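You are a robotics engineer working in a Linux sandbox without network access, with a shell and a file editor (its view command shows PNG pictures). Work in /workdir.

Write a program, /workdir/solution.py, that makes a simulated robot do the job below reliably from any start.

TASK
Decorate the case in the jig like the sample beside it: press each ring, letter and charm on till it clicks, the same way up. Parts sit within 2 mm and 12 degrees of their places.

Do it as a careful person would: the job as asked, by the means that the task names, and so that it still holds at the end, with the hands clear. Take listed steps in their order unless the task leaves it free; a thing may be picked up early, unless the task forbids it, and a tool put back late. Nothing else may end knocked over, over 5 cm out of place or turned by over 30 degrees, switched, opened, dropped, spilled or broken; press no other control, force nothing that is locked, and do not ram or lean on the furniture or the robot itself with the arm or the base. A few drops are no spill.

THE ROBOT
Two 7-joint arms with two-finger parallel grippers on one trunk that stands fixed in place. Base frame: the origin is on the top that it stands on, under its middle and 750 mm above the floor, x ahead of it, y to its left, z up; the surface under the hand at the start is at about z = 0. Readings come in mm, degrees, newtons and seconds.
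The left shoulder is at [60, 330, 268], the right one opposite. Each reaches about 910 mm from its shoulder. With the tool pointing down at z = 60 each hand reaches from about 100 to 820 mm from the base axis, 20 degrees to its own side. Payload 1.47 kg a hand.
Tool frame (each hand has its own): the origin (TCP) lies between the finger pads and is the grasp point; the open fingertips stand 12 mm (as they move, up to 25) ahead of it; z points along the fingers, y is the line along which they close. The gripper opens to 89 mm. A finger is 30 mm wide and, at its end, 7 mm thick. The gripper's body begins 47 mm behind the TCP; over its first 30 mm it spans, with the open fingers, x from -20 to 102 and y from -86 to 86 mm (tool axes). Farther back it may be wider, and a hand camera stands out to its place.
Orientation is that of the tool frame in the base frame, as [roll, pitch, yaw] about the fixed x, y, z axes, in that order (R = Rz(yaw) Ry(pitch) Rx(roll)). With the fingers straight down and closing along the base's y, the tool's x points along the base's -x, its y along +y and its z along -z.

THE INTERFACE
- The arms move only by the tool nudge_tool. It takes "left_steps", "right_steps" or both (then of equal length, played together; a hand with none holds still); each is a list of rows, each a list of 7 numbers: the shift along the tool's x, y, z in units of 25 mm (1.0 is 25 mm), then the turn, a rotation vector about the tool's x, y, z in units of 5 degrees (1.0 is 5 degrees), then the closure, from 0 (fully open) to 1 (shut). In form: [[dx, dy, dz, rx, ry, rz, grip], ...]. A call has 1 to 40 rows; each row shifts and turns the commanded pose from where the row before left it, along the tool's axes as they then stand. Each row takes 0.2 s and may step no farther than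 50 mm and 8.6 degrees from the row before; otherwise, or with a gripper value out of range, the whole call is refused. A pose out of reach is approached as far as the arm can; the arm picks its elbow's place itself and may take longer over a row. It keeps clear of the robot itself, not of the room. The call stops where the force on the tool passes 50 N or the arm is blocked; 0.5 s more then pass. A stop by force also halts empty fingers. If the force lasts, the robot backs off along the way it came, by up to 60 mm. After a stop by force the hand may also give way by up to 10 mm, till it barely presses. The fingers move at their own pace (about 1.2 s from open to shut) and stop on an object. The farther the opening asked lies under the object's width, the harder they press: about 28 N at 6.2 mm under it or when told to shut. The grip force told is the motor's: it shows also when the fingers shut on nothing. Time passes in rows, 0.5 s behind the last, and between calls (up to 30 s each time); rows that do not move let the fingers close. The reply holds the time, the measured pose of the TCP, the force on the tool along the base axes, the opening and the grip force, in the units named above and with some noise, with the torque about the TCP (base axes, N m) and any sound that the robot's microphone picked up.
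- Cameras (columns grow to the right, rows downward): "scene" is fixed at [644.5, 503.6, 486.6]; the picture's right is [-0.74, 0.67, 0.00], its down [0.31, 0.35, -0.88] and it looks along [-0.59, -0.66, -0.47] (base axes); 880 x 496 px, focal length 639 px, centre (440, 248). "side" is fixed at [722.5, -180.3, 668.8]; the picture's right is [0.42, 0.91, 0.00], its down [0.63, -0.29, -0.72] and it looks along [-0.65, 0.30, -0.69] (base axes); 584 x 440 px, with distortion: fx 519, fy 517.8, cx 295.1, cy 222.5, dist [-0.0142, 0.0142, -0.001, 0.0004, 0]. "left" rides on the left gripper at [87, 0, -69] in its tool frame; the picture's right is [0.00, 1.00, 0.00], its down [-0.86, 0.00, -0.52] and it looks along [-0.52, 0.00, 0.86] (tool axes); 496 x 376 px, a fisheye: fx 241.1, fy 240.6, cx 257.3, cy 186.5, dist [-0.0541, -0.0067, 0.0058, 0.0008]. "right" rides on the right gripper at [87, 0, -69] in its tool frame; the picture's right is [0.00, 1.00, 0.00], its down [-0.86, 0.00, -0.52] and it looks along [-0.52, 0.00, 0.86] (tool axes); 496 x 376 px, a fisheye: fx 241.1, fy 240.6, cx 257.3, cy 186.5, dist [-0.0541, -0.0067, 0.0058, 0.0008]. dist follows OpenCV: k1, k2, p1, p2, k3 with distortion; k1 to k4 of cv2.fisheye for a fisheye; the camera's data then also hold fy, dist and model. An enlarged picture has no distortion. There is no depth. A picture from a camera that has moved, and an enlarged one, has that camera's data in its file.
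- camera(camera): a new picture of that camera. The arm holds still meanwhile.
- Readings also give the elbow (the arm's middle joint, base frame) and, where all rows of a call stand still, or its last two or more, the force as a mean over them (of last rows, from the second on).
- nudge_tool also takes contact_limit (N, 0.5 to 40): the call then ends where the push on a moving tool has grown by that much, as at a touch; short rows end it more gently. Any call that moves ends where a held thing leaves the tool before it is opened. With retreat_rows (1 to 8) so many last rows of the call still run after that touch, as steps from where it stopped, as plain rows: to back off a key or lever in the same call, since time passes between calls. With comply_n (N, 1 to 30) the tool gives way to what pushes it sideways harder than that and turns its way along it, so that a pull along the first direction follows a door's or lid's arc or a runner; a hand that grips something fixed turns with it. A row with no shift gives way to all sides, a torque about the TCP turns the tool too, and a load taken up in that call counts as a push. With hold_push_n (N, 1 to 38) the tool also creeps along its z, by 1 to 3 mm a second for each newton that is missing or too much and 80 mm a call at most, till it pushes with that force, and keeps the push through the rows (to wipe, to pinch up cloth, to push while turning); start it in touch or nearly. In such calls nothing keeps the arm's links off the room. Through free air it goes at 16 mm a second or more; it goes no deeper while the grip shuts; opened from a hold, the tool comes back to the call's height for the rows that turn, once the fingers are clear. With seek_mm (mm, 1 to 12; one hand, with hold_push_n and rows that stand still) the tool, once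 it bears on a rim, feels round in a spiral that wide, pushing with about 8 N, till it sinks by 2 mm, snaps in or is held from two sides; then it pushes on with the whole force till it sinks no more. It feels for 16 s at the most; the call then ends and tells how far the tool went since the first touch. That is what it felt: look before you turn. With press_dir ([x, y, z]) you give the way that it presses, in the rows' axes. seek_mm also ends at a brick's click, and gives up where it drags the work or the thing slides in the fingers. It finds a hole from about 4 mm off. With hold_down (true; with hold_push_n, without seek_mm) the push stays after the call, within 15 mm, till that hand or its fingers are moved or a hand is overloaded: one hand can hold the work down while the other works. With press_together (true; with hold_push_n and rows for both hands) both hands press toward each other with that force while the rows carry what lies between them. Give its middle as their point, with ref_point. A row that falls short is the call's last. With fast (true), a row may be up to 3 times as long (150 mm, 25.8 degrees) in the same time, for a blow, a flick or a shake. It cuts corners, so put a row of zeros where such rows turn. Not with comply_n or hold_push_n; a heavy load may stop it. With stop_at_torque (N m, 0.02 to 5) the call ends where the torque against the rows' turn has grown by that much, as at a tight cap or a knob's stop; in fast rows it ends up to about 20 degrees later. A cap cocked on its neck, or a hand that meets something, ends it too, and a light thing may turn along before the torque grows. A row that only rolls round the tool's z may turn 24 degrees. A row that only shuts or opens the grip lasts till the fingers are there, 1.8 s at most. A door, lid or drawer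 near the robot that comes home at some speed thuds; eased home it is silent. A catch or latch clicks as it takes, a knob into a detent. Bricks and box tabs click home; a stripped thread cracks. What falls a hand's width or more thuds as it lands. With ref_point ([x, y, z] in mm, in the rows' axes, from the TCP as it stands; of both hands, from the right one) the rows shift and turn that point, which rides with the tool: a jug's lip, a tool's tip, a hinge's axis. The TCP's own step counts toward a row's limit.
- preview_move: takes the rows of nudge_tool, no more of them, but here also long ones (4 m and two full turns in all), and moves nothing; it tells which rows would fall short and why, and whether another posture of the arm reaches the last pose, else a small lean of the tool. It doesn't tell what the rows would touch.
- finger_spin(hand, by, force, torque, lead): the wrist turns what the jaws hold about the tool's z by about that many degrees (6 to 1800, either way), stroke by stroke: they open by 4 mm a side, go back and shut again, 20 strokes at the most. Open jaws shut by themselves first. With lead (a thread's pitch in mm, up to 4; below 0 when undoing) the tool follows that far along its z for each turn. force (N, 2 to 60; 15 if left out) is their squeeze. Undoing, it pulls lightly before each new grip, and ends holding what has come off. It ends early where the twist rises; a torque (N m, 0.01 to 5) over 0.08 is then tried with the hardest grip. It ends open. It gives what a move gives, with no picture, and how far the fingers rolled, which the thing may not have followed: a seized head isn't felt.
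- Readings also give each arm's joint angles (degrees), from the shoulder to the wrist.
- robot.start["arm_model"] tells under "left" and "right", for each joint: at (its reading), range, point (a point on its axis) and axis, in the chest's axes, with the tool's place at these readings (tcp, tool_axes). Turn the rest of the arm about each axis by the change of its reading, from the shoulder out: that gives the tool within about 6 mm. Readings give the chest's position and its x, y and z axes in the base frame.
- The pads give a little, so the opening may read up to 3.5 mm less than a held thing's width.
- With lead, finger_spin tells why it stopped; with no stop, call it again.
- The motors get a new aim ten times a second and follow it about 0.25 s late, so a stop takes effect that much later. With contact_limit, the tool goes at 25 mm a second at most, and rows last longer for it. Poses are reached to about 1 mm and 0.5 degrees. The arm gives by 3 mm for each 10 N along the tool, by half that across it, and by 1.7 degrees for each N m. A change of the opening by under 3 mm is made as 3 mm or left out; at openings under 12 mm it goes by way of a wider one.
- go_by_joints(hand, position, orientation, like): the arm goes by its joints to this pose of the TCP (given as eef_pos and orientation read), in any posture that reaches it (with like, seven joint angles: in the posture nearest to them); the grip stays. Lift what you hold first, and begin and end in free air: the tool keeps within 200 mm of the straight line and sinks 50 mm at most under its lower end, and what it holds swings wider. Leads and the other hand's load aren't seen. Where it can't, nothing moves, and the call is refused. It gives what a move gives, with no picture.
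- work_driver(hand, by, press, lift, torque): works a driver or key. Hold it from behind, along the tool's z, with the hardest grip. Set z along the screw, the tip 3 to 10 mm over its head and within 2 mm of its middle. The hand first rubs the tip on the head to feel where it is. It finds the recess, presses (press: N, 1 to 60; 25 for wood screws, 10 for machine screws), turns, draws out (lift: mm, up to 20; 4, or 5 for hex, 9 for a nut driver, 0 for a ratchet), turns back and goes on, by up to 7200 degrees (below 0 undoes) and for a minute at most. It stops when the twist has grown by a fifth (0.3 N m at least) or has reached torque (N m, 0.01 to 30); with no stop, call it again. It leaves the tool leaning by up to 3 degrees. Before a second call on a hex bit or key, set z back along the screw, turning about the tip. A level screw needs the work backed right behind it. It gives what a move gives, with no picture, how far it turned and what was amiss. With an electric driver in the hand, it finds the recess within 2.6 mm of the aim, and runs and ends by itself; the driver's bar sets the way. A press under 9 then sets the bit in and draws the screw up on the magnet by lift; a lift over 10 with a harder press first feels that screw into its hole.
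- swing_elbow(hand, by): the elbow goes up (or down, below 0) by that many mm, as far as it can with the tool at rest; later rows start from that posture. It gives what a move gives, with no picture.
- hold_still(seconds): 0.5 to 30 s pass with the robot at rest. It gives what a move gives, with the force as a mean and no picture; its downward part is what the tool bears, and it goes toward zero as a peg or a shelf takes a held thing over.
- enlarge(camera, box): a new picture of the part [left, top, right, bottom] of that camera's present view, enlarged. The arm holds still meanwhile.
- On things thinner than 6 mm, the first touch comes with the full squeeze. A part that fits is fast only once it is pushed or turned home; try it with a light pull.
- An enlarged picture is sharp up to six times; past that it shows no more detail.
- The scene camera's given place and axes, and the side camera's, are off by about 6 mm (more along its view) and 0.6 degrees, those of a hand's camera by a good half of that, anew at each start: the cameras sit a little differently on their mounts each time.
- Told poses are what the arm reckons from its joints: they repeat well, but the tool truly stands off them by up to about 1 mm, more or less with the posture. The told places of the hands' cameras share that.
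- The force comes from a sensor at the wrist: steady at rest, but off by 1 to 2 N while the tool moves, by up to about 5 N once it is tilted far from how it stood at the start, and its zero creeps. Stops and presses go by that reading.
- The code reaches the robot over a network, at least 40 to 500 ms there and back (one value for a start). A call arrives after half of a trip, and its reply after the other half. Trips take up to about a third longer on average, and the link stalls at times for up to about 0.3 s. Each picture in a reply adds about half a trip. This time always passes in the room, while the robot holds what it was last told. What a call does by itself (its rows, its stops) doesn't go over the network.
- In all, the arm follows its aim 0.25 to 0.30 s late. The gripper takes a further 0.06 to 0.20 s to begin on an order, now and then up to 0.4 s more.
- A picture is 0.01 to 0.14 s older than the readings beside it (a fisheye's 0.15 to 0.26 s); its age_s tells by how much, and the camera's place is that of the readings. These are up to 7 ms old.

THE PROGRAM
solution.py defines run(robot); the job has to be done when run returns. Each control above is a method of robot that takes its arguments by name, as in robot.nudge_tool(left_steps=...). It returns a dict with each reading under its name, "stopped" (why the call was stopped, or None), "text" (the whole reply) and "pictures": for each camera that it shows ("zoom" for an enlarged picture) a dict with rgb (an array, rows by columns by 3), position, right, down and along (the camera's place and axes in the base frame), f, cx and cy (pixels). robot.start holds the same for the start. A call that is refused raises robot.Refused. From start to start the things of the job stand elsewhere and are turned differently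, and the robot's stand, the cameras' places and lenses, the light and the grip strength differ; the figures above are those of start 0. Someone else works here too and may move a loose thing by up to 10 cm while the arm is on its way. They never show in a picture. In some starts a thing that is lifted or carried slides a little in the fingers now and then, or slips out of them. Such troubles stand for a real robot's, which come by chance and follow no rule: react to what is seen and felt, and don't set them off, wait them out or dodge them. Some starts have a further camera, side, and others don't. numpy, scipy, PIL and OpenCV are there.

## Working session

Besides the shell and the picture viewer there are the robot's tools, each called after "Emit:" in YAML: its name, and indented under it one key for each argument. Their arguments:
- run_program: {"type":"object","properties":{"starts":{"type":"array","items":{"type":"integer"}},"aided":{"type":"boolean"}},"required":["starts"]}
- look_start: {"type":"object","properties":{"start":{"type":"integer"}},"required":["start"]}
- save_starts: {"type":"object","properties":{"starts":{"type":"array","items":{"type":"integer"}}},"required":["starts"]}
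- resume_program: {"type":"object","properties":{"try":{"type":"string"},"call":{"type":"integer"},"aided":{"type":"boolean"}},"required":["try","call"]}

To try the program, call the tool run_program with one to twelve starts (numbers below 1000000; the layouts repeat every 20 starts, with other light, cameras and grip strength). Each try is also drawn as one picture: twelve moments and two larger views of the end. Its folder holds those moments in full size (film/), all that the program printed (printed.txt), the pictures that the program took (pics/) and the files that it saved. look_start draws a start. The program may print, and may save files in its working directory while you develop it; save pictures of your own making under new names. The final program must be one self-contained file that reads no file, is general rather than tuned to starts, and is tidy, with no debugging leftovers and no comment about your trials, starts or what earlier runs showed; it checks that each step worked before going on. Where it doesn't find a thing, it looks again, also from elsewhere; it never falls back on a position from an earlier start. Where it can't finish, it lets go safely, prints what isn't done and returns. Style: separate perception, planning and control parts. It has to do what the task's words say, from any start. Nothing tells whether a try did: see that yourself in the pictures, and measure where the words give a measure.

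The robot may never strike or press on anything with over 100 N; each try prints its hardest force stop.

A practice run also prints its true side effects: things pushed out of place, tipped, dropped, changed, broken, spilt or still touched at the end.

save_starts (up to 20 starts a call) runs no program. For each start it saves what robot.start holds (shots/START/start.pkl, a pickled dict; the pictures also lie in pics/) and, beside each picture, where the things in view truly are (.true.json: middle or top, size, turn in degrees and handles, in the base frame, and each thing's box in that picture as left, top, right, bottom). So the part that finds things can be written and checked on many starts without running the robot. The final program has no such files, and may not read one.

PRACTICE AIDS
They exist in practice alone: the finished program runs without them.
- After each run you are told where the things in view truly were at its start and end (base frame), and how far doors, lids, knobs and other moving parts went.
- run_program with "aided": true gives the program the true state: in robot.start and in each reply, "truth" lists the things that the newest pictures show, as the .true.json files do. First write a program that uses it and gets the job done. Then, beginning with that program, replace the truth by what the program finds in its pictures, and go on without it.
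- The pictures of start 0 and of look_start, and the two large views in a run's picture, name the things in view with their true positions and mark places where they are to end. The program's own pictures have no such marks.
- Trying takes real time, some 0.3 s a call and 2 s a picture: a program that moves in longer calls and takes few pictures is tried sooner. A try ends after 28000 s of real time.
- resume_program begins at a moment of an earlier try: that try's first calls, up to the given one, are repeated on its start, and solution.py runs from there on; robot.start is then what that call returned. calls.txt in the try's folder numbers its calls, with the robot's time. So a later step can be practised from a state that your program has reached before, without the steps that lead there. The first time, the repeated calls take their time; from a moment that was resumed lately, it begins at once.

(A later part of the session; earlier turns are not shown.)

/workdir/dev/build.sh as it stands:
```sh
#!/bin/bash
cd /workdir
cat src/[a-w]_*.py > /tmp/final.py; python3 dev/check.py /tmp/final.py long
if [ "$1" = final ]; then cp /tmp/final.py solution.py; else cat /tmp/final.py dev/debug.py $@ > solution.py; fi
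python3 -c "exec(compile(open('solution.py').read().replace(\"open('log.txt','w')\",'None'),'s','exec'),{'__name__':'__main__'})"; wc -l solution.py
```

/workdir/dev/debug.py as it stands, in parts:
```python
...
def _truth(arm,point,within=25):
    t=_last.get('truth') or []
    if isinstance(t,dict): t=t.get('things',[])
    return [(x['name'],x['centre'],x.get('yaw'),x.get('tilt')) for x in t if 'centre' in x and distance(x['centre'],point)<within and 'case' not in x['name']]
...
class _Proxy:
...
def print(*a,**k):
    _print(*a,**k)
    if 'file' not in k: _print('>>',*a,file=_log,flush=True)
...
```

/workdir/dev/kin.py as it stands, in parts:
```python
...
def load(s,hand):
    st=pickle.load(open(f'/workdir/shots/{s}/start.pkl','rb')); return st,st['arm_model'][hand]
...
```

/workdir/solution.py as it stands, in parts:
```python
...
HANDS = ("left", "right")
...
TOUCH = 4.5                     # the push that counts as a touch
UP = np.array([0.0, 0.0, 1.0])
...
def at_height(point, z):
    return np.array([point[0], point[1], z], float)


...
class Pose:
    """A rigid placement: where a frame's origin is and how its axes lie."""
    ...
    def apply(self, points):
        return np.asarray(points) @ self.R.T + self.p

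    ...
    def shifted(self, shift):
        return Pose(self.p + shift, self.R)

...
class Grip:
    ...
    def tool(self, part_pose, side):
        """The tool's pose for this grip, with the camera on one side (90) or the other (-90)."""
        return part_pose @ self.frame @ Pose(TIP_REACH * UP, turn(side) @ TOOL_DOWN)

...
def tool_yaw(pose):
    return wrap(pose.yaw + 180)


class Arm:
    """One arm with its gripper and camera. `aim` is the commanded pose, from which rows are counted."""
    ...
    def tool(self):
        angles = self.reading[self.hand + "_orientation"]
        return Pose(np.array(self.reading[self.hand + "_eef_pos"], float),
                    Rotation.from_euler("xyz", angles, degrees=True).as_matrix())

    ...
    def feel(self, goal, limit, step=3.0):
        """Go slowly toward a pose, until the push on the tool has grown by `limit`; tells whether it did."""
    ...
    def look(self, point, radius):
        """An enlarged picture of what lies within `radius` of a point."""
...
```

Emit:
resume_program:
  try: "024_start600001"
  call: 521
  aided: true

```text
start 600001: the program ran to its end; ended at 916 s after 22 calls; force stops 0; side effects: none; picture: runs/025_start600001/film.png
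truly, at the start (base frame, mm): lens ring middle [321.0, 95.0, 29.0], turned -90.0 degrees; lens ring middle [271.0, 45.0, 29.0], turned -90.0 degrees; lens ring middle [371.0, -119.0, 29.0], turned -90.0 degrees; star charm middle [222.0, -119.0, 30.0], turned -90.0 degrees; gem charm middle [371.0, 95.0, 30.0], turned -90.0 degrees; red letter tile middle [271.0, -167.0, 30.0], turned -90.0 degrees; yellow letter tile middle [221.0, 95.0, 30.0], turned -90.0 degrees; yellow letter tile middle [321.0, -167.0, 30.0], turned -90.0 degrees; blue letter tile middle [371.0, 45.0, 30.0], turned -90.0 degrees; blue letter tile middle [271.0, -119.0, 30.0], turned -90.0 degrees; green letter tile middle [321.0, 45.0, 30.0], turned -90.0 degrees; orange letter tile middle [371.0, -167.0, 30.0], turned -90.0 degrees; heart charm middle [220.0, -167.0, 30.0], turned -90.0 degrees; finger ring holder middle [271.0, 95.0, 30.0], turned -90.0 degrees; flower charm middle [321.0, -119.0, 30.0], turned -90.0 degrees; print key middle [577.0, 72.0, 83.0], slid to -0.0 (shut 0.0, open 2.0)
truly, at the end (base frame, mm): lens ring middle [385.0, -16.0, 34.0], turned -111.0 degrees; lens ring middle [343.0, -16.0, 34.0], turned -90.0 degrees; lens ring middle [364.0, -16.0, 34.0], turned -90.0 degrees; star charm middle [222.0, -119.0, 30.0], turned -90.0 degrees; gem charm middle [371.0, 95.0, 30.0], turned -90.0 degrees; red letter tile middle [317.0, -11.0, 34.0], turned -90.0 degrees; yellow letter tile middle [317.0, -47.0, 34.0], turned -90.0 degrees; yellow letter tile middle [317.0, -29.0, 34.0], turned -90.0 degrees; blue letter tile middle [317.0, -65.0, 34.0], turned -90.0 degrees; blue letter tile middle [288.0, -20.0, 34.0], turned -90.0 degrees; green letter tile middle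 [288.0, -38.0, 34.0], turned -90.0 degrees; orange letter tile middle [288.0, -56.0, 34.0], turned -90.0 degrees; heart charm middle [257.0, -12.0, 34.0], turned -90.0 degrees; finger ring holder middle [257.0, -39.0, 35.0], turned -90.0 degrees; flower charm middle [257.0, -66.0, 34.0], turned -90.0 degrees; studded case middle [321.0, -38.0, 27.0], turned -90.0 degrees
truly, parts that move: print key slides from 0 (shut) to 2 (open) mm: -0 at the start, -0 to -0 on the way, -0 at the end; sealer time dial turns from -45 (shut) to 45 (open) degrees: -45 at the start, -45 to -45 on the way, -45 at the end
resumed [389.2 -15.7  62.7] -180 t884 F [0.1, 0.5, 0.2] w 17.5  [('lens ring', [385.0, -15.0, 40.0], -111.0, 3)]
held press 16 [389.4 -16.   57.6] -180 t888 F [0.2, 0.9, 1.7] w 17.5  [('lens ring', [385.0, -16.0, 35.0], -111.0, 1)]
held press 24 [390.1 -16.3  56. ] -180 t891 F [0.2, 0.8, 2.8] w 17.5  [('lens ring', [385.0, -16.0, 35.0], -112.0, 1)]
held press 32 [389.9 -16.7  55.9] -180 t895 F [-0.1, 0.9, 3.3] w 17.5  [('lens ring', [385.0, -17.0, 35.0], -112.0, 1)]
opened [388.8 -17.5  55.8] 180 t897 F [0.4, -0.6, 3.0] w 20.8  [('lens ring', [385.0, -16.0, 35.0], -112.0, 0)]
risen [389.3 -16.   74.3] -180 t900 F [0.5, 0.5, 0.2] w 21.2  [('lens ring', [385.0, -16.0, 35.0], -112.0, 0)]
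tips on [385.2 -16.3  62.5] -180 t906 F [0.4, 0.7, 1.2] w 0.0  [('lens ring', [385.0, -16.0, 35.0], -112.0, 0)]
tip press 24 [385.7 -16.7  62.4] -180 t909 F [0.5, 0.8, 3.5] w 0.0  [('lens ring', [386.0, -17.0, 35.0], -111.0, 0)]
tip press 32 [385.7 -16.6  60.9] -180 t913 F [0.2, 1.0, 3.2] w 0.0 CLICK [('lens ring', [385.0, -16.0, 34.0], -111.0, 0)]
end [384.6 -16.5  74.2] -180 t915 F [0.5, 0.6, 0.1] w 0.0 CLICK [('lens ring', [385.0, -16.0, 34.0], -111.0, 0)]
```

```bash
cd /workdir && cp /tmp/solution_024.py solution.py && cp /tmp/solution_024.py dev/solution_024.py && md5sum solution.py && cat > dev/e9.py <<'EOF'

def run(robot):
    r=robot; robot=_Proxy(robot)
    st=dict(r.start)
    hand=min(HANDS,key=lambda h: st[h+'_eef_pos'][2])
    pic=r.camera(camera=hand)
    st['pictures']={hand:pic['pictures'][hand]}
    robot.start=st
    arm=Arm(robot,hand); arm.closure=1.0
    def show(tag):
        spot=arm.tool.apply([-3.5,0,21]); arm.look(spot,30); _print(tag,hand,arm.tool.p,round(tool_yaw(arm.tool)),_st(arm),_truth(arm,spot,12))
    show('resumed')
    x0=arm.aim
    for k,dy in enumerate([0,0,-0.5,-0.5,-0.5]):
        top=Pose(at_height(x0.p+[0,dy*k,0],63),x0.R)
        arm.feel(top,TOUCH); arm.feel(top.shifted(-10*UP),TOUCH,1.5); show(f'touch {k}')
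        arm.feel(top,TOUCH); show(f'lifted {k}')
EOF
python3 - <<'EOF'
import json,glob
for n in (568,571):
    print(n,{k:v for k,v in json.load(open(f'/workdir/runs/024_start600001/pics/{n}_zoom.json')).items() if k in('position','f')})
EOF
```

```text
251b8972670574eddd69b7a259156b5f  solution.py
568 {'position': [412.0, 93.9, 121.4], 'f': 1114.5}
571 {'position': [475.5, -13.4, 143.1], 'f': 1114.5}
```

```bash
cd /workdir && dev/build.sh dev/e9.py
```

```text
unused globals []
long lines []
1441 solution.py
```

Emit:
resume_program:
  try: "024_start600001"
  call: 517
  aided: true

```text
start 600001: the program ran to its end; ended at 908 s after 26 calls; force stops 0; side effects: dress lens1 is still touched; picture: runs/026_start600001/film.png
truly, at the start (base frame, mm): lens ring middle [321.0, 95.0, 29.0], turned -90.0 degrees; lens ring middle [271.0, 45.0, 29.0], turned -90.0 degrees; lens ring middle [371.0, -119.0, 29.0], turned -90.0 degrees; star charm middle [222.0, -119.0, 30.0], turned -90.0 degrees; gem charm middle [371.0, 95.0, 30.0], turned -90.0 degrees; red letter tile middle [271.0, -167.0, 30.0], turned -90.0 degrees; yellow letter tile middle [221.0, 95.0, 30.0], turned -90.0 degrees; yellow letter tile middle [321.0, -167.0, 30.0], turned -90.0 degrees; blue letter tile middle [371.0, 45.0, 30.0], turned -90.0 degrees; blue letter tile middle [271.0, -119.0, 30.0], turned -90.0 degrees; green letter tile middle [321.0, 45.0, 30.0], turned -90.0 degrees; orange letter tile middle [371.0, -167.0, 30.0], turned -90.0 degrees; heart charm middle [220.0, -167.0, 30.0], turned -90.0 degrees; finger ring holder middle [271.0, 95.0, 30.0], turned -90.0 degrees; flower charm middle [321.0, -119.0, 30.0], turned -90.0 degrees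; print key middle [577.0, 72.0, 83.0], slid to -0.0 (shut 0.0, open 2.0)
truly, at the end (base frame, mm): lens ring middle [385.0, -14.0, 40.0], turned -111.0 degrees; lens ring middle [344.0, -16.0, 34.0], turned -90.0 degrees; lens ring middle [365.0, -16.0, 34.0], turned -90.0 degrees; star charm middle [222.0, -119.0, 30.0], turned -90.0 degrees; gem charm middle [371.0, 95.0, 30.0], turned -90.0 degrees; red letter tile middle [318.0, -11.0, 34.0], turned -90.0 degrees; yellow letter tile middle [317.0, -47.0, 34.0], turned -90.0 degrees; yellow letter tile middle [318.0, -29.0, 34.0], turned -90.0 degrees; blue letter tile middle [317.0, -65.0, 34.0], turned -90.0 degrees; blue letter tile middle [289.0, -20.0, 34.0], turned -90.0 degrees; green letter tile middle [288.0, -38.0, 34.0], turned -90.0 degrees; orange letter tile middle [288.0, -56.0, 34.0], turned -90.0 degrees; heart charm middle [257.0, -11.0, 34.0], turned -90.0 degrees; finger ring holder middle [257.0, -38.0, 35.0], turned -90.0 degrees; flower charm middle [257.0, -65.0, 34.0], turned -90.0 degrees; studded case middle [321.0, -38.0, 27.0], turned -90.0 degrees
truly, parts that move: print key slides from 0 (shut) to 2 (open) mm: -0 at the start, -0 to -0 on the way, -0 at the end; sealer time dial turns from -45 (shut) to 45 (open) degrees: -45 at the start, -45 to -45 on the way, -45 at the end
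resumed left [388.8 -12.   74.3] -180 t876 F [0.1, 0.6, 0.2] w 17.5  [('lens ring', [385.0, -12.0, 51.0], -111.0, 3)]
touch 0 left [388.6 -12.8  59.9] -180 t881 F [-0.2, 0.3, 1.0] w 17.5  [('lens ring', [384.0, -12.0, 37.0], -111.0, 3)]
lifted 0 left [388.9 -12.5  63.3] -180 t884 F [0.1, 0.7, 0.3] w 17.5  [('lens ring', [385.0, -12.0, 40.0], -111.0, 3)]
touch 1 left [388.8 -12.4  59.9] -180 t886 F [0.2, 0.4, 0.8] w 17.5  [('lens ring', [385.0, -12.0, 37.0], -111.0, 3)]
lifted 1 left [389.1 -12.7  63.1] -180 t888 F [0.2, 0.7, 0.0] w 17.5  [('lens ring', [385.0, -12.0, 40.0], -111.0, 3)]
touch 2 left [388.5 -13.5  59.8] -180 t892 F [0.1, 0.7, 0.9] w 17.5  [('lens ring', [385.0, -13.0, 37.0], -111.0, 3)]
lifted 2 left [389.1 -13.3  63. ] -180 t894 F [0.2, 0.5, 0.1] w 17.5  [('lens ring', [385.0, -13.0, 40.0], -111.0, 3)]
touch 3 left [388.7 -13.7  59.7] -180 t898 F [0.0, 0.5, 0.8] w 17.5  [('lens ring', [385.0, -13.0, 37.0], -111.0, 3)]
lifted 3 left [388.9 -13.5  63. ] -180 t900 F [0.2, 0.5, 0.1] w 17.5  [('lens ring', [385.0, -13.0, 40.0], -111.0, 3)]
touch 4 left [388.5 -14.7  59.7] -180 t904 F [0.1, 0.6, 1.0] w 17.5  [('lens ring', [384.0, -14.0, 37.0], -111.0, 3)]
lifted 4 left [389.1 -14.5  62.8] -180 t907 F [0.3, 0.4, 0.2] w 17.5  [('lens ring', [385.0, -14.0, 40.0], -111.0, 3)]
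```

```bash
cd /workdir && cp dev/solution_024.py solution.py && md5sum solution.py
```

```text
251b8972670574eddd69b7a259156b5f  solution.py
```

```bash
cd /workdir && md5sum solution.py runs/024_start*/solution.py | awk '{print $1}' | uniq -c; grep -nE "open\(|pickle|truth|import os|debug|_log" solution.py; python3 -c "import ast;ast.parse(open('solution.py').read());print('parses')"; tail -28 solution.py
```

```text
     11 251b8972670574eddd69b7a259156b5f
parses

    def check(self):
        """Look the case over; a place whose part has come off is open again."""
        for place in self.scout.bare_places([place for place in self.places if place.done]):
            place.done = False

    def finish(self):
        """Let go, withdraw both arms, and tell what is left undone."""
        self.recover()
        for arm in sorted(self.crew.arms, key=lambda arm: arm is not self.crew.busy):
            arm.park()
        undone = [place for place in self.places if not place.done]
        for place in undone:
            print("Not done:", place)
        print(f"{len(self.places) - len(undone)} of {len(self.places)} parts are on." if self.places else
              "Not done: no part is on.")


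def run(robot):
    job = Job(robot)
    try:
        job.prepare()
        job.decorate()
        job.check()
        job.decorate()
    except Exception as trouble:    # whatever ends the work, the hands still have to let go and withdraw
        print(f"Stopped by {type(trouble).__name__}: {trouble}")
    job.finish()
```

```bash
cd /workdir && md5sum solution.py dev/solution_024.py && python3 -c "import ast;ast.parse(open('solution.py').read());print('parses')" && wc -l solution.py && grep -nE "open\(|truth|pickle|imwrite|np\.load|np\.save" solution.py
```

```text
251b8972670574eddd69b7a259156b5f  solution.py
251b8972670574eddd69b7a259156b5f  dev/solution_024.py
parses
1358 solution.py
```

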